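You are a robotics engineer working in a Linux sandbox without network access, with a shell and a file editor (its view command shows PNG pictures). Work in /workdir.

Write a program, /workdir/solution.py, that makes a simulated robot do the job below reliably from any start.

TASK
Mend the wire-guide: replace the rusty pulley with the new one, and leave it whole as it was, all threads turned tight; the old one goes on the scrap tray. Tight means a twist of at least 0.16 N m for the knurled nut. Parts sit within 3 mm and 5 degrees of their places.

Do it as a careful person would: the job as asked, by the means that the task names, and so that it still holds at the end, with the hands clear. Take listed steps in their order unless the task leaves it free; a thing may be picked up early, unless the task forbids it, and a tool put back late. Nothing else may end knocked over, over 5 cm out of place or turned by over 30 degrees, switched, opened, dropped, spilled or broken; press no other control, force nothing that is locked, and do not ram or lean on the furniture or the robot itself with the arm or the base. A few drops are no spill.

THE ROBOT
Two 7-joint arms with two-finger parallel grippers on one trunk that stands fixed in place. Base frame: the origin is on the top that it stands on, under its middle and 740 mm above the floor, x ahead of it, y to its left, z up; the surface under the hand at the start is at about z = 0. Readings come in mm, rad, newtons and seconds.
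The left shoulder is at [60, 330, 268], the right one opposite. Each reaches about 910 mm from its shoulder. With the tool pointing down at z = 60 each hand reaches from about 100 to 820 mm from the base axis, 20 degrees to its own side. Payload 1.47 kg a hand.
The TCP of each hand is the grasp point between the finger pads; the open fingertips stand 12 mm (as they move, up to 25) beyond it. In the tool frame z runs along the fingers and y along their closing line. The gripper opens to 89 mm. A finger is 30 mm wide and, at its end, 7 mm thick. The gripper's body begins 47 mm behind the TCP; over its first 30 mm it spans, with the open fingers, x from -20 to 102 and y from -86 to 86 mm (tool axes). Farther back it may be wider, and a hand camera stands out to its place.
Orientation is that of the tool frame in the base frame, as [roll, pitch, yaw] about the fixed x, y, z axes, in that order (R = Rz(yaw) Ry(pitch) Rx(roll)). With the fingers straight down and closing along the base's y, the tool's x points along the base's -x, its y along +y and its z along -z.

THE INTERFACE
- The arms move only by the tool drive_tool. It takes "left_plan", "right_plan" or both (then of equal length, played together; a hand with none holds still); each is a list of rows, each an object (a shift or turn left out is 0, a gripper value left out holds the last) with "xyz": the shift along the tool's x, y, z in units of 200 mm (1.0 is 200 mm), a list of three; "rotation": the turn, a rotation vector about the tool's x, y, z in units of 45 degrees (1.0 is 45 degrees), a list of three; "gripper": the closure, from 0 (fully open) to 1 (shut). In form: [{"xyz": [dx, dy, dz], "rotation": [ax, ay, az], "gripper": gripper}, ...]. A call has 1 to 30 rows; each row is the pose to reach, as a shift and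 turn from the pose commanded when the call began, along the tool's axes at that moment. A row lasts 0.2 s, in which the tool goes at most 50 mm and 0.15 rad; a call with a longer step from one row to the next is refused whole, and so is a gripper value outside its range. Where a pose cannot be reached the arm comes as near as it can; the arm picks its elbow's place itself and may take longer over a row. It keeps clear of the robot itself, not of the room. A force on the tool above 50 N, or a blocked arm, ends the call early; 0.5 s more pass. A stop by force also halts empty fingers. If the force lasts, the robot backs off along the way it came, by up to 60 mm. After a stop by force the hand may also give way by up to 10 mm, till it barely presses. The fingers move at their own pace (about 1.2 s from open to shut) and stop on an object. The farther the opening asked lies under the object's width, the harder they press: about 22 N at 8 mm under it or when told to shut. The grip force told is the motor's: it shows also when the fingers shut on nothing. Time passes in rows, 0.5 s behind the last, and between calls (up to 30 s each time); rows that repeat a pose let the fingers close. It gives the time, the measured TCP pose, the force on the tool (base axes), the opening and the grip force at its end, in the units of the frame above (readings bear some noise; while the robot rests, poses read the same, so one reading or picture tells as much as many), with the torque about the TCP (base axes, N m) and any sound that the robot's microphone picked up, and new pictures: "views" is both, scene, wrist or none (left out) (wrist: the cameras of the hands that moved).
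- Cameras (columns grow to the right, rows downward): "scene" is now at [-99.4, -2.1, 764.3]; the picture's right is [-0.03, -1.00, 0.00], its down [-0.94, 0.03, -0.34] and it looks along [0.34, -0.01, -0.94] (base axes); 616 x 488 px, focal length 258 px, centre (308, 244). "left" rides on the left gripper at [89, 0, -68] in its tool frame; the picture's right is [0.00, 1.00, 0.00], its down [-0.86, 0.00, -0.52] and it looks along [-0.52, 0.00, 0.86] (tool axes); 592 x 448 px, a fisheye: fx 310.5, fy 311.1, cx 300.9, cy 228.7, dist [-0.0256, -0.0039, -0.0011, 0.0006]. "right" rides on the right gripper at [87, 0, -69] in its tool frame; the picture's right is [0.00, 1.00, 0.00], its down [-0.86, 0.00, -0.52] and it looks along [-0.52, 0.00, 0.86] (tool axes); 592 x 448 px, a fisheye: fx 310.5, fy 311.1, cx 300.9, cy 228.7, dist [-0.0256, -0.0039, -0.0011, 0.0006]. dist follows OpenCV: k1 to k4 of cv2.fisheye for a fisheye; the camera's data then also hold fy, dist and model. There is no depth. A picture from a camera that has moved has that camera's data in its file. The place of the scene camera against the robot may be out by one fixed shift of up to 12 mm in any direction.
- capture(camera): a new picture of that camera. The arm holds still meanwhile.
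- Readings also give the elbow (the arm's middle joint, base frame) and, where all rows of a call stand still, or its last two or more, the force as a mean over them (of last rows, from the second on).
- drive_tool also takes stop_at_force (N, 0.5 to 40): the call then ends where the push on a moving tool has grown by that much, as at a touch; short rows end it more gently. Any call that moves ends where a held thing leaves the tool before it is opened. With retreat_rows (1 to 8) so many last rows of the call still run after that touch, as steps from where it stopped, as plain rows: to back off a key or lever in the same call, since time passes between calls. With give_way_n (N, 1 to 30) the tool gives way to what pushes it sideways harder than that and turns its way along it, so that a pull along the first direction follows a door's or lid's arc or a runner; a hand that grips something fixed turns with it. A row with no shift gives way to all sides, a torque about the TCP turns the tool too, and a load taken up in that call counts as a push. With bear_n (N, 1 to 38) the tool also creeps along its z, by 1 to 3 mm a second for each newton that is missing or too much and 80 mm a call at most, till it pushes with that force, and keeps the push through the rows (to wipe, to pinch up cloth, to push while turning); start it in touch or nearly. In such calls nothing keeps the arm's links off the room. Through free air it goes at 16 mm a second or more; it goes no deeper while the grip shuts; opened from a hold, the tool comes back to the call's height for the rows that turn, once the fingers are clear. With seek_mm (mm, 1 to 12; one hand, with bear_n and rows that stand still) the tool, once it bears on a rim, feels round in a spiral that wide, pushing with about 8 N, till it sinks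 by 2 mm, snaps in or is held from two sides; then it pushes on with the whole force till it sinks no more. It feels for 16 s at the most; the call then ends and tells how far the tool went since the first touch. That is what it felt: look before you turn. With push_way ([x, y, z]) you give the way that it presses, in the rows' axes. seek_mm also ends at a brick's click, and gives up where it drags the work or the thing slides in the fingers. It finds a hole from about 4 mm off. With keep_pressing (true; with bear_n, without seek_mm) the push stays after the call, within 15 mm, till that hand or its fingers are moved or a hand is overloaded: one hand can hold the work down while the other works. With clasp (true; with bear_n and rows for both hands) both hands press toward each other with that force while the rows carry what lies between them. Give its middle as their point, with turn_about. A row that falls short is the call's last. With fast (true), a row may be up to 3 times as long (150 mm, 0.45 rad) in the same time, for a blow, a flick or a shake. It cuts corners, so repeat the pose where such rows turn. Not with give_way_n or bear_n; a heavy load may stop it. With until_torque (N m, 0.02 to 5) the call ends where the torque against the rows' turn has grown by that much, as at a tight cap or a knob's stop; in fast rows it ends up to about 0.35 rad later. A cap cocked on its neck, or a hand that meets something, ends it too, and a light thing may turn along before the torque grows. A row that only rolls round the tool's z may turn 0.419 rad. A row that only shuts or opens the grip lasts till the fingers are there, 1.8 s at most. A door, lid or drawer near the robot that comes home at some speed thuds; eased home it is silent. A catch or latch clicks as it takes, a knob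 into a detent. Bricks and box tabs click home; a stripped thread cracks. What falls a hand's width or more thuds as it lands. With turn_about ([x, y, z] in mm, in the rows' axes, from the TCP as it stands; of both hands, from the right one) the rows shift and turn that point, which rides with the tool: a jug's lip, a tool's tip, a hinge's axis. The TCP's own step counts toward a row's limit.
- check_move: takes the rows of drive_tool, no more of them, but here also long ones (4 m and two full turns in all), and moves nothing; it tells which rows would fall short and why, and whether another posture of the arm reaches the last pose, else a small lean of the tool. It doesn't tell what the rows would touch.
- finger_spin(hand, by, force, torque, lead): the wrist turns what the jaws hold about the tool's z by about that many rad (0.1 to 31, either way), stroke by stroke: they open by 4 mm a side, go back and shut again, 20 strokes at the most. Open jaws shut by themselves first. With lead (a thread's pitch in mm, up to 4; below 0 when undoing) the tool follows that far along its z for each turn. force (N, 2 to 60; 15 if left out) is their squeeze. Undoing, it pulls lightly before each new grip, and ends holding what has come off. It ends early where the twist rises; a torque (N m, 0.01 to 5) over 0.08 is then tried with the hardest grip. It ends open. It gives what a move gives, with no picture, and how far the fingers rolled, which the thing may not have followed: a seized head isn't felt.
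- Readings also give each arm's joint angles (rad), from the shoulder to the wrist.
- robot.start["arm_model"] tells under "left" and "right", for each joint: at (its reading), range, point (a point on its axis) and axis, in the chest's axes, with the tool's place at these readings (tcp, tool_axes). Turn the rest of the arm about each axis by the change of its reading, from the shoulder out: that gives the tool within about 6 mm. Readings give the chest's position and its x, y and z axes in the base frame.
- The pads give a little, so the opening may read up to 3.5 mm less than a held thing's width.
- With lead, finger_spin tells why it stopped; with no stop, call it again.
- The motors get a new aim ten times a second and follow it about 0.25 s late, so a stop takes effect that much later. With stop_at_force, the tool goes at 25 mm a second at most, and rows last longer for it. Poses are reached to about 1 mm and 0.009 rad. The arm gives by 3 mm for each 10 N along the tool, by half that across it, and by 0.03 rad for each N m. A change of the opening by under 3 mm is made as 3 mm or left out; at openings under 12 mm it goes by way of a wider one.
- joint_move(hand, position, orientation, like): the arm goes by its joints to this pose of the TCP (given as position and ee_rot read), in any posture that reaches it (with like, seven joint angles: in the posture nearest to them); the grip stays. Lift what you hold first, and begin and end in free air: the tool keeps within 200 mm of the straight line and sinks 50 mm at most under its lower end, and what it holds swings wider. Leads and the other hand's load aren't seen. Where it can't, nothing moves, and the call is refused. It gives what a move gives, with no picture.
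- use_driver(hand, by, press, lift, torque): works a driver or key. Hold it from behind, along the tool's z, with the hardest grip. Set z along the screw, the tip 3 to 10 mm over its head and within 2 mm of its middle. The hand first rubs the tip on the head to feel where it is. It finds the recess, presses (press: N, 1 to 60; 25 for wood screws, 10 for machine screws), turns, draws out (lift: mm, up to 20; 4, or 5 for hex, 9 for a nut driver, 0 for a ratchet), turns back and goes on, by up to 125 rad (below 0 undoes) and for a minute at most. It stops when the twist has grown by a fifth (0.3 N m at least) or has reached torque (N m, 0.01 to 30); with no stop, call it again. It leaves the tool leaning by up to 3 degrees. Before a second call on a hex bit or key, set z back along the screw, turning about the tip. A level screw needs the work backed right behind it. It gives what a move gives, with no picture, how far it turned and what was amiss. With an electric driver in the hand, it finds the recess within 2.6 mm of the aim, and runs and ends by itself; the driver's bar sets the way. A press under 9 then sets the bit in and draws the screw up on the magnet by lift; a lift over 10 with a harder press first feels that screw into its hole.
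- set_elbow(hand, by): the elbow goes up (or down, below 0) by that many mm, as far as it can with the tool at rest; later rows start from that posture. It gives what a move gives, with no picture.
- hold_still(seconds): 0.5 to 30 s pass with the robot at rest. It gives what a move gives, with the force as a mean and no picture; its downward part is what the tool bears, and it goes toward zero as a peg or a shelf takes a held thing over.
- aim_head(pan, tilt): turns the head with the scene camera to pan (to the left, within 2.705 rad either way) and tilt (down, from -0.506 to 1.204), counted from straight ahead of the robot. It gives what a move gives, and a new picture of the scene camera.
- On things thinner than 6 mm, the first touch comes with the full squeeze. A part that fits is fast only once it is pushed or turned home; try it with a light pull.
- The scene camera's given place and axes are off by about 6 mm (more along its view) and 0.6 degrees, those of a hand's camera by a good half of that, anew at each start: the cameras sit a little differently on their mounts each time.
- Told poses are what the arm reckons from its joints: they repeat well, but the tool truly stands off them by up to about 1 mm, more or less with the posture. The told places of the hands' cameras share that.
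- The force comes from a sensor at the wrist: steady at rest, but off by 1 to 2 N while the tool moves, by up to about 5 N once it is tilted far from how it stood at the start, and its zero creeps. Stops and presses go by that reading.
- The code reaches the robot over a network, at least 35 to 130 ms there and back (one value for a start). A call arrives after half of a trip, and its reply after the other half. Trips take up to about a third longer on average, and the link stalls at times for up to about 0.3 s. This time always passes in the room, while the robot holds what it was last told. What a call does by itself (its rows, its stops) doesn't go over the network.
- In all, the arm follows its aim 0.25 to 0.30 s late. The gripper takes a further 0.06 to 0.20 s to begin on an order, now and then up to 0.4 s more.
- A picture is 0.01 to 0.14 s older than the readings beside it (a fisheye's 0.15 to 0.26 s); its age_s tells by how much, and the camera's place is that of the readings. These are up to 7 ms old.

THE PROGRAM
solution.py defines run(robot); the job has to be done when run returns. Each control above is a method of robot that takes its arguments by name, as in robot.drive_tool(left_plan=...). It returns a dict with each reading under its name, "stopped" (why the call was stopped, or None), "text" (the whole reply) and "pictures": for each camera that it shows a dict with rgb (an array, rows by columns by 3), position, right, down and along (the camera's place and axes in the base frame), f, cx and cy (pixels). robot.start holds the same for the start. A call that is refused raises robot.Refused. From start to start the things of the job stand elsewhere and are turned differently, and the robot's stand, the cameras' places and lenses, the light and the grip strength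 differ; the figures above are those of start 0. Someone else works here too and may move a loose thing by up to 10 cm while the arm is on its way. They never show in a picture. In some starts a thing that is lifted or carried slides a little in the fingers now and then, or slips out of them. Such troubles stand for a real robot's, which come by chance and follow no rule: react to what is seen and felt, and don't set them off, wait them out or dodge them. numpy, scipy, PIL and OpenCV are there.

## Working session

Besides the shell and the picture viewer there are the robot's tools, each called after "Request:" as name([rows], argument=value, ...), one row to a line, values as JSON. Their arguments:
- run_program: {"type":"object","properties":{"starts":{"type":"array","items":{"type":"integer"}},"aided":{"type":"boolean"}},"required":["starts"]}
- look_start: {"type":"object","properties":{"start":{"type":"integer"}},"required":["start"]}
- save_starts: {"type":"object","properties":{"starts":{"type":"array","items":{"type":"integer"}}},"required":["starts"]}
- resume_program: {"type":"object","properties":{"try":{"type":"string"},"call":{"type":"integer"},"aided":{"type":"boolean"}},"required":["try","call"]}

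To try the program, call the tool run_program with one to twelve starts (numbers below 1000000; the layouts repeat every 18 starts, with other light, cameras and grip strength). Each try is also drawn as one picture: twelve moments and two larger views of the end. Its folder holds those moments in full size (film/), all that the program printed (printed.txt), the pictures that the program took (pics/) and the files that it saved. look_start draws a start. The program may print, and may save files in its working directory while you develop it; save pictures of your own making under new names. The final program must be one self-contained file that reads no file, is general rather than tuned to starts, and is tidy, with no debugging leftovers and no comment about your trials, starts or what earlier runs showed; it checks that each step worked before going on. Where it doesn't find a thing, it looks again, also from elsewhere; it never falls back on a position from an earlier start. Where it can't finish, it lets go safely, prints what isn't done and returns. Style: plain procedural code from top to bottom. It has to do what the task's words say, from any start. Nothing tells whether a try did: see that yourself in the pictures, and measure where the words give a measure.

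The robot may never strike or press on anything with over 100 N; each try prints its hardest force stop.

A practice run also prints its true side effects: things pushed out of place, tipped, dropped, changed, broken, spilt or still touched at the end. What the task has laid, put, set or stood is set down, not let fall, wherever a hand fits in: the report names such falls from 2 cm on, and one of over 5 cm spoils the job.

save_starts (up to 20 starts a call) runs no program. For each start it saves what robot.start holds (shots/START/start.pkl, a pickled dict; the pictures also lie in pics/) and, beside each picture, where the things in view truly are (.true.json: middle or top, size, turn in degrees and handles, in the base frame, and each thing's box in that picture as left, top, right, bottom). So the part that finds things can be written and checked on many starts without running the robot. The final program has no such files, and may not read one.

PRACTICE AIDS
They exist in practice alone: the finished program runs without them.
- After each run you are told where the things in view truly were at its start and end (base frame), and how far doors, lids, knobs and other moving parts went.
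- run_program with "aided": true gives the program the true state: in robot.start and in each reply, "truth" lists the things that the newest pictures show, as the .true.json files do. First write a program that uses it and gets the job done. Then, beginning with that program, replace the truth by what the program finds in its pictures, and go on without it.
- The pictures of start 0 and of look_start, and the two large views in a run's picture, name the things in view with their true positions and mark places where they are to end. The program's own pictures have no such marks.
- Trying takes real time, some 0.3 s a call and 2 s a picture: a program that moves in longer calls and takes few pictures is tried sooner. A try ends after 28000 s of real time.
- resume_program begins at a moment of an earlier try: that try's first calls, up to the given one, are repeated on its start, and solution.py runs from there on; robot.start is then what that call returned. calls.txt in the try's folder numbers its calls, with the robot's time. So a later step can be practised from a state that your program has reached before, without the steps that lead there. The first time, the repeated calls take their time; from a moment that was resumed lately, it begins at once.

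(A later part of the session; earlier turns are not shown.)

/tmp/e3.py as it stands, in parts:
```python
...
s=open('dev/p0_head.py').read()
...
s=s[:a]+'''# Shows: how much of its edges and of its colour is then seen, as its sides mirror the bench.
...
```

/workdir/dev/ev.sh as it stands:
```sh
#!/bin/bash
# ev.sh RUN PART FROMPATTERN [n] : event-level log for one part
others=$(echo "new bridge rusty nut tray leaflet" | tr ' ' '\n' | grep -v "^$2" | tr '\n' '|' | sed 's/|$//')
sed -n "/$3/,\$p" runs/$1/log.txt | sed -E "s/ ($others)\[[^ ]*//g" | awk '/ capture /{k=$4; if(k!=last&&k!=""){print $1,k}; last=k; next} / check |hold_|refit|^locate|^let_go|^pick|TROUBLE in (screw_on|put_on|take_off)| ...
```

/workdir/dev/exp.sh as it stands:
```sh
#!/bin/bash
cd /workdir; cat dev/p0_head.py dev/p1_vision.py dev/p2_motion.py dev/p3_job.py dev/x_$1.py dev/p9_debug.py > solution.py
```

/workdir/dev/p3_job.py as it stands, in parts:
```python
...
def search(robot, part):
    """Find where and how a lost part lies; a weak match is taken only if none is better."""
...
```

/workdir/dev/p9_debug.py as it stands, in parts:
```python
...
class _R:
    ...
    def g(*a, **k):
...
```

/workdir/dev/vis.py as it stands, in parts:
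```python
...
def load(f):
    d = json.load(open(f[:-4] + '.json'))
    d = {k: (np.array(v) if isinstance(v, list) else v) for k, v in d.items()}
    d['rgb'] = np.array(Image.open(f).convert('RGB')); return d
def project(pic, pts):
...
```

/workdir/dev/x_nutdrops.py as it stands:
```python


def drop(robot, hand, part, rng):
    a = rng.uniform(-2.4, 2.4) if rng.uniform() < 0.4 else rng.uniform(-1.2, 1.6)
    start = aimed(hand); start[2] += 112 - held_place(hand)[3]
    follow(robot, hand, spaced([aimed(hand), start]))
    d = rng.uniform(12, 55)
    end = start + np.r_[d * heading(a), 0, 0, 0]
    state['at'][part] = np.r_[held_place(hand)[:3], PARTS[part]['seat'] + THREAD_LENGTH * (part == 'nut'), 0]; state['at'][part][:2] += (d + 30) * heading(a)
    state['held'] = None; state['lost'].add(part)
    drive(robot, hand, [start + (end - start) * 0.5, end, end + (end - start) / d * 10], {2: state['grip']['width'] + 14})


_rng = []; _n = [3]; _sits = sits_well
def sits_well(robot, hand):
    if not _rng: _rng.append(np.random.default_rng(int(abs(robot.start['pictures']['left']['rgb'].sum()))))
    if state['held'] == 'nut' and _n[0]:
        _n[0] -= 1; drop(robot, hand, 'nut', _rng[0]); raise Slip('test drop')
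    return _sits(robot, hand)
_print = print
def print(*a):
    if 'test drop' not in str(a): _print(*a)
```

```bash
cd /workdir && tail -5 runs/031_start305/log.txt | cut -c1-150; sed -i 's/_n\[0\]/_drops[0]/g; s/_n = \[3\]/_drops = [3]/' dev/x_nutdrops.py; W=130 dev/ev.sh 031_start307 bridge "^take_off bridge" 16; python3 - <<'EOF'
import json,glob
for f in sorted(glob.glob('shots/*/pics/*.true.json'))[:6]:
    d=json.load(open(f)); d=d if isinstance(d,list) else d.get('things',d)
    t=[x for x in d if 'bridge' in str(x)]
    if t: print(str(t[0])[:500]); break
EOF
cat dev/vis.py | head -30
```

```text
  File "solution.py", line 1574, in sits_well
    _n[0] -= 1; drop(robot, hand, 'nut', _rng[0]); raise Slip('test drop')
    ^^^^^^^^^^
TypeError: unsupported operand type(s) for -=: 'str' and 'int'

take_off bridge
#107 bridge[380,6,77]90/0
 found bridge 0.63 [379.95 4.2 1.56 72. 0. ]
lay_aside left left
 #114 201.3 l 12 [443.0,57.2,114.0] [0.002,-1.302] w 6.1 0.0 J [ 0.5 0.1 -0. -0.7] E [142 277 549] the held thing left the tool
TROUBLE in lay_aside the bridge slipped out of the fingers
take_off bridge
search bridge
 sight bridge 3 0.77 [501.11 109.14 0.72 0. 0. ]
 found bridge 0.81 [502.31 111.34 -2.39 0. 0. ]
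lay_aside left left
 #234 287.8 l 9 stop3 [507.0,111.6,26.0] [0.0,0.784] w 22.0 24.3 J [ 0.6 -0.1 0.1 1.2] E [201 242 514] TOUCH
#237 bridge[507,112,5]-135/180
 found bridge 0.81 [506.68 111.48 -2.36 0. 0. ]
put_on_tray rusty pulley
 find_tray [400. 330. 0.84] 130 -> 0.66 [397. 324. 0.9]
{'name': 'pulley bridge', 'centre': [170.0, 44.0, 77.0], 'size': [76.0, 22.0, 10.0], 'yaw': -90.0, 'tilt': 0, 'foot_top_z': [72.0, 82.0], 'box': [72, -22, 138, 20]}
import numpy as np, cv2, json, glob
from PIL import Image
def load(f):
    d = json.load(open(f[:-4] + '.json'))
    d = {k: (np.array(v) if isinstance(v, list) else v) for k, v in d.items()}
    d['rgb'] = np.array(Image.open(f).convert('RGB')); return d
def project(pic, pts):
    c = (np.asarray(pts, float) - pic['position']) @ np.array([pic['right'], pic['down'], pic['along']]).T
    r = np.maximum(np.hypot(c[..., 0], c[..., 1]), 1e-9)
    t = np.arctan2(r, c[..., 2])
    if 'dist' in pic:
        k = pic['dist']; t2 = t * t
        s = t * (1 + t2 * (k[0] + t2 * (k[1] + t2 * (k[2] + t2 * k[3])))) / r
    else:
        s = np.tan(np.minimum(t, 1.5)) / r
    return np.stack([pic['cx'] + pic['f'] * s * c[..., 0], pic['cy'] + pic.get('fy', pic['f']) * s * c[..., 1]], -1)
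def rect(pic, x0, x1, y0, y1, z, ppm):
    X, Y = np.meshgrid(np.arange(x0, x1, 1 / ppm), np.arange(y0, y1, 1 / ppm))
    uv = project(pic, np.stack([X, Y, np.full_like(X, z)], -1)).astype(np.float32)
    return cv2.remap(pic['rgb'], uv[..., 0], uv[..., 1], cv2.INTER_CUBIC)
def grid(im, x0, y0, ppm, step):
    im = im.copy()
    for x in np.arange(np.ceil(x0 / step) * step, x0 + im.shape[1] / ppm, step):
        for y in np.arange(np.ceil(y0 / step) * step, y0 + im.shape[0] / ppm, step):
            cv2.circle(im, (int(round((x - x0) * ppm)), int(round((y - y0) * ppm))), 1, (0, 255, 0), -1)
    return im
def truth(s):
    T = {}
    for t in json.load(open(f'/workdir/shots/{s % 18}/pics/000_scene.true.json'))['things']: T.setdefault(t['name'], t)
    return T
```

```bash
cd /workdir && cat > /tmp/sym.py <<'EOF'
import sys,re,glob,subprocess; sys.path.insert(0,'dev')
from vis import *
def collect(part,ztop,zc,a,b):
    out={0:[],180:[]}
    for f in sorted(glob.glob('runs/02[2469]_*/log.txt')+glob.glob('runs/03[01]_*/log.txt')):
        L=open(f).read().split('\n'); d=f[:-8]; pics=sorted(glob.glob(d+'/pics/*.png'),key=lambda p:int(p.split('/')[-1].split('_')[0])); k=2
        for l,n in zip(L,L[1:]):
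            if ' capture ' not in l: continue
            k+=1
            m=re.search(part+r'\[(-?\d+),(-?\d+),(\d+)\](-?\d+)/(\d+)',l); g=re.match(r' +found %s[a-z ]* (\S+) \[([^]]*)\]'%part,n)
            if not(m and g and int(m[3])==zc and int(m[5]) in out and float(g[1])>0.76): continue
            p=np.array(g[2].split(),float); yaw=np.radians(int(m[4]))
            if part=='bridge': yaw+=((p[2]-yaw+np.pi/2)%np.pi-np.pi/2)
            U,V=np.meshgrid(np.arange(-a,a,1/6),np.arange(-b,b,1/6)); c,s=np.cos(yaw),np.sin(yaw); pic=load(pics[k])
            uv=project(pic,np.stack([p[0]+c*U-s*V,p[1]+s*U+c*V,0*U+ztop],-1)).astype(np.float32)
            out[int(m[5])].append(cv2.remap(pic['rgb'],uv[...,0],uv[...,1],cv2.INTER_CUBIC))
    print(part,{k:len(v) for k,v in out.items()})
    return np.vstack([np.mean(v,0) if v else np.zeros((b*12,a*12,3)) for v in out.values()])
im=np.hstack([collect('bridge',10,5,44,23),collect('new',13,7,23,23)]); Image.fromarray(im.astype(np.uint8)).save('/tmp/m.png')
EOF
python3 /tmp/sym.py; dev/exp.sh nutdrops
```

```text
bridge {0: 71, 180: 11}
new {0: 71, 180: 4}
```

View /tmp/m.png

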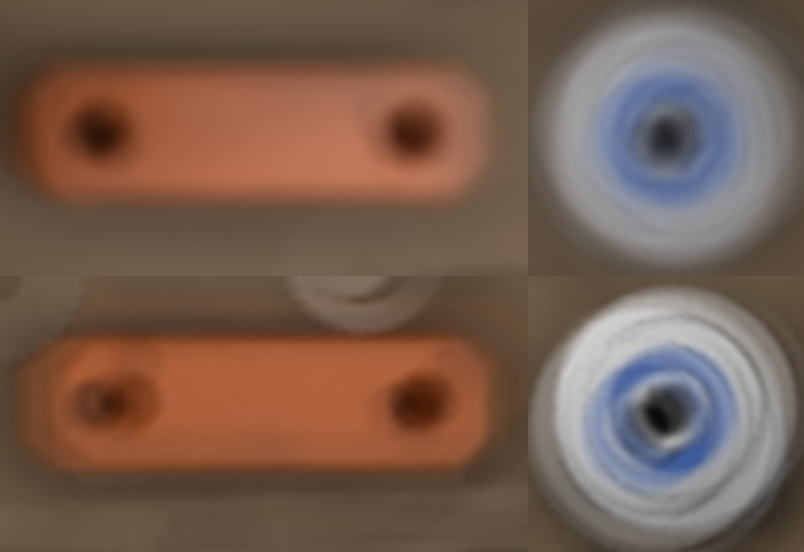

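```bash
cd /workdir; grep -c _drops solution.py
```

```text
3
```

Request:
run_program(starts=[305,307,308,309,320,321], aided=true)

```text
start 305: the program ran to its end; ended at 1130 s after 840 calls; force stops 0; side effects: none; picture: runs/032_start305/film.png
truly, at the start (base frame, mm): new pulley middle [90.0, 210.0, 7.0], turned 129.0 degrees; pulley bridge middle [170.0, -56.0, 77.0], turned -90.0 degrees; knurled nut middle [170.0, -30.0, 92.0], turned -90.0 degrees; rusty pulley middle [170.0, -30.0, 65.0], turned -90.0 degrees; scrap tray middle [223.0, -367.0, 14.0], turned -27.0 degrees; leaflet middle [394.0, -31.0, 133.0], turned -75.0 degrees; clamp strap middle [420.0, -470.0, 6.0], turned -93.0 degrees
truly, at the end (base frame, mm): new pulley middle [170.0, -30.0, 65.0], turned -140.0 degrees; pulley bridge middle [170.0, -56.0, 77.0], turned -90.0 degrees; knurled nut middle [170.0, -30.0, 92.0], turned 54.0 degrees; rusty pulley middle [229.0, -369.0, 11.0], turned -176.0 degrees; scrap tray middle [223.0, -367.0, 14.0], turned -27.0 degrees; leaflet middle [401.0, -29.0, 133.0], turned -75.0 degrees
The wire-guide is mended; the nut was turned to 0.26 N m.
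calls 840 t 1129.8 cpu 112 elbow 415.0 fmax 5

start 307: the program ran to its end; ended at 1644 s after 2182 calls; force stops 0; side effects: none; picture: runs/032_start307/film.png
truly, at the start (base frame, mm): new pulley middle [459.0, -135.0, 7.0], turned -164.0 degrees; pulley bridge middle [380.0, 6.0, 77.0], turned 90.0 degrees; knurled nut middle [380.0, -20.0, 92.0], turned 90.0 degrees; rusty pulley middle [380.0, -20.0, 65.0], turned 90.0 degrees; scrap tray middle [399.0, 328.0, 14.0], turned -130.0 degrees; leaflet middle [203.0, -9.0, 133.0], turned 93.0 degrees
truly, at the end (base frame, mm): pulley spacer middle [380.0, -20.0, 52.0], turned 90.0 degrees; new pulley middle [380.0, -20.0, 65.0], turned 151.0 degrees; pulley bridge middle [380.0, 6.0, 77.0], turned 90.0 degrees; knurled nut middle [612.0, 297.0, 14.0], turned 77.0 degrees; rusty pulley middle [396.0, 326.0, 11.0], turned 96.0 degrees; scrap tray middle [399.0, 328.0, 14.0], turned -130.0 degrees; screw carton middle [5.0, 740.0, 30.0], turned 95.0 degrees; die pillar middle [320.0, 845.0, 56.0], turned 90.0 degrees; die pillar middle [320.0, 883.0, 56.0], turned 90.0 degrees; guide wheel carton middle [5.0, -450.0, 25.0], turned 98.0 degrees
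Could not screw the nut on tight: the nut is not to be seen
Could not screw the nut on tight: the nut is not to be seen
Could not screw the nut on tight: the nut is not to be seen
Could not screw the nut on tight: the nut is not to be seen
Could not screw the nut on tight: the nut is not to be seen
Could not screw the nut on tight: the nut is not to be seen
Not done: screw the nut on tight
calls 2182 t 1644.4 cpu 239 elbow 425.0 fmax 2

start 308: the program ran to its end; ended at 3137 s after 2403 calls; force stops 0; side effects: none; picture: runs/032_start308/film.png
truly, at the start (base frame, mm): pulley spacer middle [120.0, 70.0, 52.0], turned -90.0 degrees; new pulley middle [197.0, 252.0, 7.0], turned 9.0 degrees; pulley bridge middle [120.0, 44.0, 77.0], turned -90.0 degrees; knurled nut middle [120.0, 70.0, 92.0], turned -90.0 degrees; rusty pulley middle [120.0, 70.0, 65.0], turned -90.0 degrees; scrap tray middle [177.0, -170.0, 14.0], turned 121.0 degrees; guide wheel carton middle [495.0, 500.0, 25.0], turned -82.0 degrees; leaflet middle [407.0, 115.0, 133.0], turned -99.0 degrees; leaflet middle [701.0, -330.0, 133.0], turned 90.0 degrees
truly, at the end (base frame, mm): new pulley middle [120.0, 70.0, 65.0], turned 89.0 degrees; pulley bridge middle [120.0, 44.0, 77.0], turned -90.0 degrees; knurled nut middle [-23.0, 61.0, 10.0], turned -55.0 degrees; rusty pulley middle [179.0, -173.0, 11.0], turned -88.0 degrees; scrap tray middle [177.0, -170.0, 14.0], turned 121.0 degrees; die pillar middle [180.0, -795.0, 56.0], turned -90.0 degrees; die pillar middle [180.0, -833.0, 56.0], turned -90.0 degrees
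Could not put the new pulley on: the new pulley slipped out of the fingers
Could not screw the nut on tight: it found no way there; nothing moved
Could not screw the nut on tight: no hand can get at the nut
Could not screw the nut on tight: no hand can get at the nut
Could not screw the nut on tight: no hand can get at the nut
Could not screw the nut on tight: no hand can get at the nut
Could not screw the nut on tight: no hand can get at the nut
Not done: screw the nut on tight
calls 2402 t 3137.4 cpu 599 elbow 391.0 fmax 3

start 309: the program ran to its end; ended at 3363 s after 5343 calls; force stops 0; side effects: wh nut on the floor; picture: runs/032_start309/film.png
truly, at the start (base frame, mm): new pulley middle [59.0, 136.0, 7.0], turned -135.0 degrees; pulley bridge middle [170.0, 144.0, 77.0], turned -90.0 degrees; knurled nut middle [170.0, 170.0, 92.0], turned -90.0 degrees; rusty pulley middle [170.0, 170.0, 65.0], turned -90.0 degrees; scrap tray middle [301.0, -88.0, 14.0], turned -49.0 degrees; leaflet middle [376.0, 244.0, 133.0], turned -88.0 degrees
truly, at the end (base frame, mm): new pulley middle [170.0, 170.0, 65.0], turned -135.0 degrees; pulley bridge middle [170.0, 144.0, 77.0], turned -90.0 degrees; rusty pulley middle [304.0, -88.0, 11.0], turned -52.0 degrees; scrap tray middle [301.0, -88.0, 14.0], turned -49.0 degrees; clamp strap middle [420.0, -270.0, 6.0], turned -93.0 degrees
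Could not screw the nut on tight: the nut is not to be seen
Could not screw the nut on tight: the nut is not to be seen
Could not screw the nut on tight: the nut is not to be seen
Could not screw the nut on tight: the nut is not to be seen
Could not screw the nut on tight: the nut is not to be seen
Could not screw the nut on tight: the nut is not to be seen
Not done: screw the nut on tight
calls 5343 t 3363.4 cpu 558 elbow 375.9 fmax 2

start 320: the program ran to its end; ended at 978 s after 958 calls; force stops 0; side effects: wh nut was dropped, not set down; picture: runs/032_start320/film.png
truly, at the start (base frame, mm): pulley spacer middle [170.0, -130.0, 52.0], turned -90.0 degrees; new pulley middle [83.0, 69.0, 7.0], turned 48.0 degrees; pulley bridge middle [170.0, -156.0, 77.0], turned -90.0 degrees; knurled nut middle [170.0, -130.0, 92.0], turned -90.0 degrees; rusty pulley middle [170.0, -130.0, 65.0], turned -90.0 degrees; scrap tray middle [119.0, -497.0, 14.0], turned 11.0 degrees; leaflet middle [459.0, -216.0, 133.0], turned -94.0 degrees; clamp strap middle [420.0, -570.0, 6.0], turned -93.0 degrees; leaflet middle [752.0, -530.0, 133.0], turned 90.0 degrees
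truly, at the end (base frame, mm): new pulley middle [170.0, -130.0, 65.0], turned -43.0 degrees; pulley bridge middle [170.0, -156.0, 77.0], turned -90.0 degrees; knurled nut middle [170.0, -130.0, 92.0], turned -35.0 degrees; rusty pulley middle [123.0, -495.0, 11.0], turned -168.0 degrees; scrap tray middle [119.0, -497.0, 14.0], turned 11.0 degrees; leaflet middle [463.0, -217.0, 133.0], turned -95.0 degrees
The wire-guide is mended; the nut was turned to 0.27 N m.
calls 958 t 978.5 cpu 95 elbow 477.8 fmax 4

start 321: the program ran to its end; ended at 2052 s after 3454 calls; force stops 0; side effects: none; picture: runs/032_start321/film.png
truly, at the start (base frame, mm): new pulley middle [92.0, 49.0, 7.0], turned 70.0 degrees; pulley bridge middle [170.0, 44.0, 77.0], turned -90.0 degrees; knurled nut middle [170.0, 70.0, 92.0], turned -90.0 degrees; rusty pulley middle [170.0, 70.0, 65.0], turned -90.0 degrees; scrap tray middle [69.0, -159.0, 14.0], turned -163.0 degrees; leaflet middle [382.0, 69.0, 133.0], turned -103.0 degrees; clamp strap middle [420.0, -370.0, 6.0], turned -93.0 degrees; guide wheel carton middle [545.0, 500.0, 25.0], turned -82.0 degrees
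truly, at the end (base frame, mm): pulley spacer middle [170.0, 70.0, 52.0], turned -90.0 degrees; new pulley middle [170.0, 70.0, 65.0], turned 15.0 degrees; pulley bridge middle [170.0, 44.0, 77.0], turned -90.0 degrees; knurled nut middle [133.0, -128.0, 17.0], turned -124.0 degrees; rusty pulley middle [69.0, -156.0, 11.0], turned -88.0 degrees; scrap tray middle [68.0, -160.0, 14.0], turned -163.0 degrees; leaflet middle [387.0, 69.0, 133.0], turned -102.0 degrees
Could not put the rusty pulley on the tray: the rusty pulley slipped out of the fingers
Could not screw the nut on tight: the nut slipped out of the fingers
Could not screw the nut on tight: the nut slipped out of the fingers
Could not screw the nut on tight: the nut is not to be seen
Could not screw the nut on tight: the nut is not to be seen
Could not screw the nut on tight: the nut is not to be seen
Could not screw the nut on tight: the nut is not to be seen
Could not screw the nut on tight: the nut is not to be seen
Could not screw the nut on tight: the nut is not to be seen
Not done: screw the nut on tight
calls 3454 t 2051.9 cpu 325 elbow 400.3 fmax 4
```

```bash
cd /workdir; cat > dev/track.sh <<'EOF'
#!/bin/bash
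# track.sh RUN : true nut places with drops, slips and steep releases in between
sed -n '/^screw_on/,$p' runs/$1/log.txt | grep -oE "^  #[0-9]+ |nut\[[^ ]*|screw_on test drop|left the tool|stop3 .*\] F" | awk '/^  #/{n=$1;next} /test/{printf "DROP "; next} /left the/{printf "SLIP "; next} /stop3/{printf "set(%d,%d,lean%.1f) ", substr($2,2), $3, -substr($5,2); next} $1!=l{sub(/nut/,"",$0); if($0!=m) printf "%s%s ", n, $0; m=$0}' | fold -w 220; echo
EOF
chmod +x dev/track.sh; for s in 307 308 309 320 321; do echo "== $s"; dev/track.sh 032_start$s | head -5; done
```

```text
== 307
#188[504,-1,10]-90/0 DROP #204[465,17,12]-9/51 set(498,9,lean0.9) #249[502,18,10]-33/0 DROP #270[612,297,14]77/93 
== 308
#258[240,123,10]59/0 DROP #274[-23,61,10]-55/180 
== 309
#456[169,-43,10]91/0 DROP #472[232,77,14]-113/90 set(190,-57,lean1.0) #519[172,-47,12]-128/51 set(183,-52,lean0.9) #597[170,-48,10]-136/0 DROP #623[3258,1343,-730]-95/180 
== 320
#321[290,-87,10]74/0 DROP #337[358,-83,10]136/180 set(272,81,lean1.2) #637[272,98,12]-14/51 set(272,92,lean-0.6) #732[273,92,10]-19/0 DROP #808[326,-161,10]6/0 DROP #859[326,4,10]-42/0 #898[170,-129,122]-42/0 #955[170,-1
30,92]-35/0 
== 321
#423[224,188,10]-30/0 SLIP #437[260,135,10]144/180 #623[133,-128,17]-124/121 
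```

```bash
cd /workdir && cat dev/build.sh && wc -l dev/p*.py
```

```text
#!/bin/sh
# build.sh [final]
cd /workdir
cat dev/p0_head.py dev/p1_vision.py dev/p2_motion.py dev/p3_job.py > solution.py
[ "$1" = final ] || cat dev/p9_debug.py >> solution.py
python3 -c "import solution" && wc -l solution.py
   73 dev/p0_head.py
  357 dev/p1_vision.py
  391 dev/p2_motion.py
  735 dev/p3_job.py
   64 dev/p9_debug.py
 1620 total
```

```bash
cd /workdir && cat dev/p0_head.py dev/p1_vision.py
```

```text
"""Mend the wire-guide: swap its rusty pulley for the new one and tighten the nut again.

Lengths are in mm, angles in rad, places in the base frame. A hand pose is the array
(x, y, z, yaw, lean): yaw is the direction of the hand's camera side, and lean tips the
hand about its closing line (above 0 the camera side rises). A part's place is the array
(x, y, yaw, foot, tilt): x and y are those of its middle, foot is the height of its lowest
point, and tilt is how far it has rolled over about the line of its yaw (below 0: how steeply
that line rises).
"""
from functools import cache

import cv2
import numpy as np
from scipy.ndimage import maximum_filter
from scipy.optimize import least_squares
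from scipy.spatial.transform import Rotation

# The robot.
SIDE = {'left': -1, 'right': 1}
OTHER = {'left': 'right', 'right': 'left'}
FOOT = {'left': np.array([60., 330.]), 'right': np.array([60., -330.])}
FULL_OPENING = 88.8
SLACK = 12.
HIGH = 390.
LEANS = np.arange(-4, 9) * 0.15
YAWS = np.arange(24) * np.pi / 12
UP = np.array([0., 0., 1., 0., 0.])

# The parts. Middle: the height of the gripped middle over the part's foot.
# Seat: the foot's height on the axle. Profile: (radius, height) from the foot up.
# Tilts: those in which the part can come to rest when it topples, or leans on something.
# Shows: how much of its edges and of its colour is then seen, as its sides mirror the bench.
PULLEY = dict(middle=7., seat=58., tilts=[0.34, 1.08, np.pi / 2], shows=(1., 0.8),
              profile=[(6.7, 0), (6.7, 2.5), (21, 2.5), (21, 11.5), (6.7, 11.5), (6.7, 14)])
PARTS = {
    'nut': dict(middle=13., seat=82., tilts=[0.89, np.pi / 2, np.pi], shows=(0.75, 0.33),
                profile=[(8, 0), (8, 7), (13.8, 7), (13.8, 19)], colour='steel'),
    'bridge': dict(middle=5., seat=72., tilts=[-1., -0.7, -0.45, -0.26, -0.13, 1.08, np.pi / 2],
                   shows=(0.82, 0.95), profile=[(11, 0), (11, 10)], colour='orange'),
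    'rusty pulley': dict(PULLEY, colour='rust'),
    'new pulley': dict(PULLEY, colour='blue'),
}
NUT_WIDTH = 27.6
GUIDE_TOP = 46.
AXLE_TOP = 94.5
HOLE_OFFSET = 26.
PITCH = 1.25
THREAD_LENGTH = 7.7
TIGHT = 0.16
TRAY = dict(half_width=55., half_length=65., rim=28., floor=4.)
LEAFLET = dict(half_width=210., depth=193., height=265., run=140.)

# The least score of a match: where the view is known to be poor, as a rule, and beyond doubt.
GLIMPSED = 0.25
SEEN = 0.4
SURE = 0.63

# The map of the bench: the (x, y) of each of its cells.
MAP_CELL = 3.
MAP = np.dstack(np.meshgrid(np.arange(-250, 800, MAP_CELL), np.arange(-900, 900, MAP_CELL)))

# What the program has found out so far: the places of the things, the grip, the last reply.
state = {}


class Trouble(Exception):
    """A step did not work."""


class Slip(Trouble):
    """A part has fallen out of the fingers."""


# ---------------------------------------------------------------- geometry and pictures

def wrap(angle):
    return (angle + np.pi) % (2 * np.pi) - np.pi


def heading(angle):
    return np.array([np.cos(angle), np.sin(angle)])


def gap(a, b):
    return np.linalg.norm(np.asarray(a)[..., :2] - np.asarray(b)[..., :2], axis=-1)


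def turned(points, angle):
    c, s = heading(angle)
    return np.asarray(points, float) @ np.array([[c, s], [-s, c]])


def at_height(points, z):
    points = np.asarray(points, float)
    return np.concatenate([points, np.full(points.shape[:-1] + (1,), float(z))], -1)


def square_grid(centre, count, cell):
    steps = np.arange(-count, count + 1) * cell
    return np.dstack(np.meshgrid(steps, steps)) + np.asarray(centre)[:2]


def project(view, points):
    """Pixels of base-frame points in a fisheye picture."""
    local = (points - view['position']) @ view['axes']
    off_axis = np.maximum(np.hypot(local[..., 0], local[..., 1]), 1e-9)
    angle = np.minimum(np.arctan2(off_axis, local[..., 2]), 1.5)
    bent = angle * np.polyval(np.r_[view['dist'][::-1], 1.], angle ** 2)
    return view['centre'] + view['focal'] * local[..., :2] * (bent / off_axis)[..., None]


def sample(view, layer, points):
    """The values of a picture-sized layer at a grid of base-frame points."""
    pixels = project(view, points).astype(np.float32)
    return cv2.remap(layer, pixels, None, cv2.INTER_LINEAR)


def remounted(view, mount):
    """The view with its camera shifted and turned by the error of its mount."""
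    return dict(view, position=view['position'] + view['axes'] @ mount[:3],
                axes=view['axes'] @ Rotation.from_rotvec(mount[3:]).as_matrix())


def wood_colour(red, blue, light):
    """The commonest warm colour of a picture: that of the bench, whatever the camera's cast."""
    likely = (light > 3.3) & (np.hypot(red - 0.18, blue + 0.23) < 0.3)
    weights = likely * np.exp(5 * np.minimum(red - blue, 0.35))
    counts, reds, blues = np.histogram2d(red.ravel(), blue.ravel(), 65, [(-0.65, 0.65)] * 2,
                                         weights=weights.ravel())
    row, column = np.unravel_index(cv2.GaussianBlur(counts, (0, 0), 1.5).argmax(), counts.shape)
    wood = reds[row], blues[column]
    for reach in (0.12, 0.1):
        near = np.hypot(red - wood[0], blue - wood[1]) < reach
        wood = [np.median(layer[near]) for layer in (red, blue, light)]
    return wood


def colour_masks(rgb):
    """Sort pixels by colour, measured against the wood so that a colour cast cancels."""
    logs = np.log(cv2.GaussianBlur(rgb.astype(np.float32), (0, 0), 0.9) + 6)
    red, blue, light = logs[..., 0] - logs[..., 1], logs[..., 2] - logs[..., 1], logs[..., 1]
    wood = wood_colour(red, blue, light)
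    red, blue, light = red - wood[0], blue - wood[1], light - wood[2]
    masks = dict(
        wood=(np.hypot(red, 0.75 * blue) < 0.1) & (light > -1.),
        green=(red < -0.3) & (blue < 0.35),
        paper=(np.hypot(red + 0.17, blue - 0.2) < 0.1) & (light > -0.05),
        steel=(np.hypot(red + 0.2, blue - 0.24) < 0.14) & (light > -0.7),
        blue=(blue - red > 0.6) & (blue > 0.33),
        orange=(red > 0.15) & (blue < 0.14 - 0.3 * red),
        red=(red > 0.12) & (blue > 0.14 - 0.3 * red),
        rust=(red > -0.08) & (red < 0.5) & (red + blue > 0.08) & (blue > -0.2))
    return {name: mask.astype(np.float32) for name, mask in masks.items()}


def make_view(picture):
    return dict(colour_masks(picture['rgb']),
                image=np.sqrt(picture['rgb'].astype(np.float32) + 10),
                position=np.array(picture['position'], float),
                axes=np.array([picture['right'], picture['down'], picture['along']]).T,
                centre=np.array([picture['cx'], picture['cy']]),
                focal=np.array([picture['f'], picture['fy']]),
                dist=np.array(picture['dist']))


# ---------------------------------------------------------------- finding things

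def circle(radius, z=0., x=0.):
    """Rows of (point, direction) round a level circle."""
    angles = np.linspace(0, 2 * np.pi, int(40 + 8 * radius), endpoint=False)
    return np.c_[at_height(radius * heading(angles).T + (x, 0), z),
                 at_height(heading(angles + np.pi / 2).T, 0)]


def polygon(corners, z):
    """Rows of (point, direction) round a level polygon."""
    corners, rows = at_height(corners, z), []
    for start, end in zip(corners, np.roll(corners, -1, 0)):
        length = np.linalg.norm(end - start)
        points = np.linspace(start, end, int(1.5 * length), endpoint=False)
        rows.append(np.c_[points, np.tile((end - start) / length, (len(points), 1))])
    return np.vstack(rows)


def rectangle(a, b, z=0.):
    return polygon([(a, b), (-a, b), (-a, -b), (a, -b)], z)


def outline(part, radius, z):
    """The rim of a part where its profile has that radius, which is half the bridge's width."""
    if part != 'bridge':
        return circle(radius, z)
    half = np.array([(22, 0), (27, 5), (27, -5), (22, 0)]) + radius * np.c_[[1] * 4, [-1, -1, 1, 1]]
    return polygon(np.vstack([half, -half]), z)


@cache
def rims(part):
    """Points on all the rims of a part, counted from its middle."""
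    size = PARTS[part]
    return np.vstack([outline(part, radius, z - size['middle'])[:, :3]
                      for radius, z in size['profile']])


def part_axes(place):
    return Rotation.from_euler('xyz', [max(place[4], 0), min(place[4], 0), place[2]]).as_matrix()


def extent(part, directions):
    """How far a part reaches from its middle, along directions that are given in its own axes."""
    return (directions @ rims(part).T).max(-1)


def middle_of(part, place):
    return np.r_[place[:2], place[3] + extent(part, -part_axes(place)[2])]


def has_direction(part, place):
    return part == 'bridge' or 0 < place[4] < np.pi


def yaws_near(part, place, within, fineness=1):
    """The yaws that have to be tried to cover so many rad on either side of a place's."""
    step = (0.06 if part == 'bridge' else 0.2) / fineness
    count = np.ceil(within / step) * has_direction(part, place)
    return place[2] + np.arange(-count, count + 1) * step


@cache
def looks_of(part, toppled):
    """A part's edges, and points that have its colour; of an upright part, only those on top."""
    if part == 'nut':
        edges, paint = [circle(13.5, 6), circle(4.3, 6)], [circle(8.8, 6)]
        walls = [circle(13.5, z)[::2] for z in (-4, -2, 0, 2, 4)]
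        walls += [circle(7.8, z)[::4] for z in (-11, -9.5, -8)]
    elif part == 'bridge':
        edges = [outline(part, 10.5, 5), circle(4.6, 5, HOLE_OFFSET), circle(4.6, 5, -HOLE_OFFSET)]
        paint, walls = [rectangle(32, 8, 5)], [outline(part, 10.5, z)[::5] for z in range(-4, 5, 2)]
    else:
        edges = [circle(20.5, 4.5), circle(10.7, 5.4), circle(6.7, 7), circle(4.3, 7)]
        paint, walls = [circle(8.8 if part == 'new pulley' else 17.5, 6)], [circle(20.5)[::4]]
    edges, paint, walls = np.vstack(edges), np.vstack(paint), np.vstack(walls)
    if not toppled:
        return edges, paint
    walls[:, 3:], mirror = (0, 0, 1), (1, 1, -1, 1, 1, 1)
    if part == 'nut':
        return (np.vstack([edges, circle(13.5, -6), circle(7.8, -13), circle(4.3, -13), walls]),
                np.vstack([paint, circle(13.5), circle(11, -6), circle(6, -13)])[::4])
    return (np.vstack([edges, edges * mirror, walls[abs(walls[:, 0]) > 32]]),
            np.vstack([paint, paint * mirror, walls])[::4])


def pattern_of(view, part, place, rows, level):
    """Where those of a part's rows that it does not hide itself show in a level plane."""
    size, axes, eye = PARTS[part], part_axes(place), view['position'] - middle_of(part, place)
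    to_eye = np.outer(1.5 ** np.arange(9), eye @ axes / np.linalg.norm(eye))
    x, y, z = (rows[:, None, :3] + to_eye).T
    radii, heights = np.transpose(size['profile'])
    out = np.maximum(abs(x) - 27, abs(y)) if part == 'bridge' else np.hypot(x, y)
    rows = rows[(out + 0.6 > np.interp(z + size['middle'], heights, radii, 0, 0)).all(0)]
    rays = np.array([rows[:, :3], rows[:, :3] + rows[:, 3:]]) @ axes.T - eye
    starts, ends = eye[:2] + rays[..., :2] * (level - view['position'][2]) / rays[..., 2:]
    return starts, ends - starts


def correlate(layer, points, weights, radius, cell):
    """The weighted mean of a square layer over a pattern of points, for each of its places."""
    size = len(layer)
    padded, kernel = np.zeros((2, *[cv2.getOptimalDFTSize(size)] * 2), np.float32)
    padded[:size, :size] = layer
    column, row = np.clip(np.round(points / cell), -radius, radius).astype(int).T + radius
    np.add.at(kernel, (row, column), np.float32(weights / max(len(points), 1)))
    product = cv2.mulSpectrums(cv2.dft(padded), cv2.dft(kernel), 0, conjB=True)
    means = cv2.idft(product, flags=cv2.DFT_SCALE | cv2.DFT_REAL_OUTPUT)
    return means[:size - 2 * radius, :size - 2 * radius].copy()


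def edge_field(view, points, cell):
    """Edge directions (cosine and sine of twice the angle) in a plane, whatever their contrast."""
    middle = points[points.shape[0] // 2, points.shape[1] // 2]
    pixel = max(np.linalg.norm(middle - view['position']) / view['focal'][0] / cell, 1.)
    image = cv2.GaussianBlur(sample(view, view['image'], points), (0, 0), 0.7 * pixel)
    dy, dx = np.gradient(image, axis=(0, 1))
    power = (dx * dx + dy * dy).sum(-1)
    size = 2 * int(round(1.5 * pixel)) + 1
    scale = cv2.dilate(power, np.ones((size, size), np.uint8)) + np.float32(0.03 / pixel ** 2)
    scale = np.sqrt(scale * power) + np.float32(1e-9)
    return (dy * dy - dx * dx).sum(-1) / scale, (-2 * dx * dy).sum(-1) / scale


def best_of(scores, yaws, centre, cell):
    """The highest of a stack of score maps, and its (x, y, yaw)."""
    scores = np.array(scores)
    turn, row, column = np.unravel_index(scores.argmax(), scores.shape)
    place = np.asarray(centre)[:2] + (np.array([column, row]) - scores.shape[1] // 2) * cell
    return float(scores.max()), np.r_[place, yaws[turn]]


def edge_scores(field, points, steps, radius, cell, both_ways):
    """How well edges match; if asked, both those along their main direction and those across."""
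    doubled = (steps @ (1, 1j)) ** 2 / (np.hypot(*steps.T) + 1e-9)
    likeness, scores = np.cos(np.angle(doubled) - np.angle(doubled.sum())), []
    parting = np.clip(0, *np.percentile(likeness, (10, 90)))
    for group in (likeness >= parting, likeness <= parting) if both_ways else [slice(None)]:
        weights = doubled[group] / abs(doubled[group]).mean()
        scores.append(sum(correlate(layer, points[group], share, radius, cell)
                          for layer, share in zip(field, (weights.real, weights.imag))))
    return 1 / np.mean(1 / np.maximum(scores, 1e-6), 0)


def match_part(view, part, place, reach, cell, yaws):
    """For each yaw, a map of scores (0 to 1) round a place, for its foot and tilt."""
    edges, paint = looks_of(part, place[4] != 0)
    full_shape, full_share = PARTS[part]['shows'] if place[4] else (1., 0.5)
    level = middle_of(part, place)[2] + 5
    slant = gap(view['position'], place) / max(view['position'][2] - level, 50)
    radius = int((abs(edges).max() + 2 + min(slant, 2) * (20 if place[4] else 2)) / cell)
    points = at_height(square_grid(place, int(reach / cell) + radius, cell), level)
    field, colour = edge_field(view, points, cell), colour_at(view, PARTS[part]['colour'], points)
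    scores = []
    for yaw in yaws:
        trial = np.r_[place[:2], yaw, place[3:]]
        pattern = pattern_of(view, part, trial, edges[::int(1 + cell)], level)
        share = correlate(colour, pattern_of(view, part, trial, paint, level)[0], 1., radius, cell)
        scores.append(edge_scores(field, *pattern, radius, cell, place[4] != 0) / full_shape
                      * np.minimum(share / full_share, 1))
    return np.array(scores)


def find_part(view, part, place, reach, turn=0.4):
    """Score and place of the best match within that reach and that turn of a place."""
    for cell, fineness in ((1., 1), (0.2, 8)):
        yaws = yaws_near(part, place, turn, fineness)
        score, pose = best_of(match_part(view, part, place, reach, cell, yaws), yaws, place, cell)
        place, reach, turn = np.r_[pose, place[3:]], 2., 0.7 * np.ptp(yaws[:2])
    return score, place


def find_tray(views, centre, reach):
    """Score and (x, y, yaw) of the red rectangle that has bare bench round it."""
    cell, a, b = 3., TRAY['half_width'], TRAY['half_length']
    radius = int(np.hypot(a + 8, b + 8) / cell) + 2
    points = at_height(square_grid(centre, int(reach / cell) + radius, cell), TRAY['rim'])
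    red = sum(colour_at(view, 'red', points) for view in views)
    bare = sum(sample(view, view['wood'] + view['green'], points) for view in views)
    vote = (red - bare) / np.maximum(red + bare, 1)
    inside = np.vstack([rectangle(a - inset, b - inset) for inset in (3, 7, 30)])[:, :2]
    outside = np.vstack([rectangle(a + margin, b + margin) for margin in (4, 8)])[:, :2]
    yaws = np.arange(0, np.pi, 0.06)
    scores = [0.65 * correlate(vote, turned(inside, yaw), 1., radius, cell)
              - 0.35 * correlate(vote, turned(outside, yaw), 1., radius, cell) for yaw in yaws]
    return best_of(scores, yaws, centre, cell)


def find_guide(views):
    """Score and (x, y, yaw) of the axle; the yaw points from it along the bridge."""
    nut, bridge = PARTS['nut']['seat'], PARTS['bridge']['seat']
    votes = sum(colour_at(view, 'orange', at_height(MAP, nut)) for view in views)
    votes = cv2.GaussianBlur(votes, (0, 0), 9 / MAP_CELL)
    best = (0., None)
    for _ in range(5):
        peak = MAP[np.unravel_index(votes.argmax(), votes.shape)]
        votes[gap(MAP, peak) < 50] = 0
        for view in sorted(views, key=lambda view: gap(view['position'], peak))[:3]:
            bar_score, bar = find_part(view, 'bridge', np.r_[peak, 0, bridge, 0], 30, np.pi / 2)
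            for yaw in (bar[2], bar[2] + np.pi):
                axle = np.r_[bar[:2] - HOLE_OFFSET * heading(yaw), wrap(yaw), nut, 0]
                score, axle = find_part(view, 'nut', axle, 4)
                if min(score, bar_score) > best[0]:
                    best = (min(score, bar_score), axle[:3])
    return best


def sheet_points(pose, across, up):
    """Points on the leaflet's sheet; its pose is its foot line's middle and the way it leans."""
    across, up = np.broadcast_arrays(across, up)
    flat = turned(np.stack([up * LEAFLET['run'], across * LEAFLET['half_width']], -1), pose[2])
    return np.concatenate([flat + pose[:2], (up * LEAFLET['height'])[..., None]], -1)


def find_leaflet(views):
    """Score and pose of the leaning sheet: paper inside its outline in all views, none outside."""
    def papery(points):
        paper = sum(sample(view, view['paper'], points) for view in views)
        bare = sum(sample(view, view['wood'] + view['green'], points) for view in views)
        return (paper - 2 * bare) / (paper + 2 * bare + 0.5)

    def best_sheet(centre, reach, cell, yaws):
        radius = int(290 / cell)
        grid = square_grid(centre, int(reach / cell) + radius, cell)
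        across = np.r_[np.linspace(-0.95, 0.95, 20), -1.05, 1.05]
        scores = 0
        for up, inner, outer in ((-0.04, -0.8, 0), (0.04, 1, -3), (0.35, 1, -3), (0.65, 1, -3),
                                 (0.96, 1, -3), (1.05, -0.8, 0)):
            layer = papery(at_height(grid, up * LEAFLET['height']))
            weights = np.r_[np.full(20, inner), outer, outer]
            lines = [sheet_points(np.array([0, 0, yaw]), across, up)[:, :2] for yaw in yaws]
            scores = scores + np.array([correlate(layer, line, weights, radius, cell)
                                        for line in lines]) / 6
        return best_of(scores, yaws, centre, cell)

    _, pose = best_sheet((300, 0), 500, 10., np.arange(0, 2 * np.pi, 0.07))
    score, pose = best_sheet(pose, 20, 3., pose[2] + np.arange(-5, 6) * 0.015)
    return score, refit_leaflet(views, pose)


def refit_leaflet(views, pose):
    """The leaflet's pose with its foot line set on the border of wood and paper, if that shows."""
    trials = [pose + np.r_[shift * heading(pose[2]), turn]
              for shift in np.arange(-30, 31, 1.5) for turn in np.arange(-15, 16) * 0.008]
    lines = np.array([sheet_points(trial, np.linspace(-0.9, 0.9, 40), 0) for trial in trials])
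    steps = np.outer((1.5, 4, 8), np.r_[heading(pose[2]), 0])
    votes = sum((sample(view, view['wood'], lines - step)
                 * sample(view, view['paper'], lines + step)).mean(1)
                for view in views for step in steps)
    return trials[votes.argmax()] if votes.max() > 0.8 else pose


def colour_at(view, colour, points):
    """Whether points show a colour, leaving out the leaflet, whose drawings look like the parts."""
    values = sample(view, view[colour], points)
    if state['leaflet'] is None:
        return values
    foot, corner, top = sheet_points(state['leaflet'], [0, 1, 0], [0, 0, 1])
    to_sheet = np.linalg.inv([corner - foot, top - foot, np.cross(corner - foot, top - foot)])
    eye, spots = (view['position'] - foot) @ to_sheet, (points - foot) @ to_sheet
    crossing = eye + (spots - eye) * abs(eye[2]) / (abs(eye[2]) + abs(spots[..., 2:]))
    return values * ((eye[2] * spots[..., 2] > 0) | (abs(crossing[..., :2]).max(-1) > 1))
```

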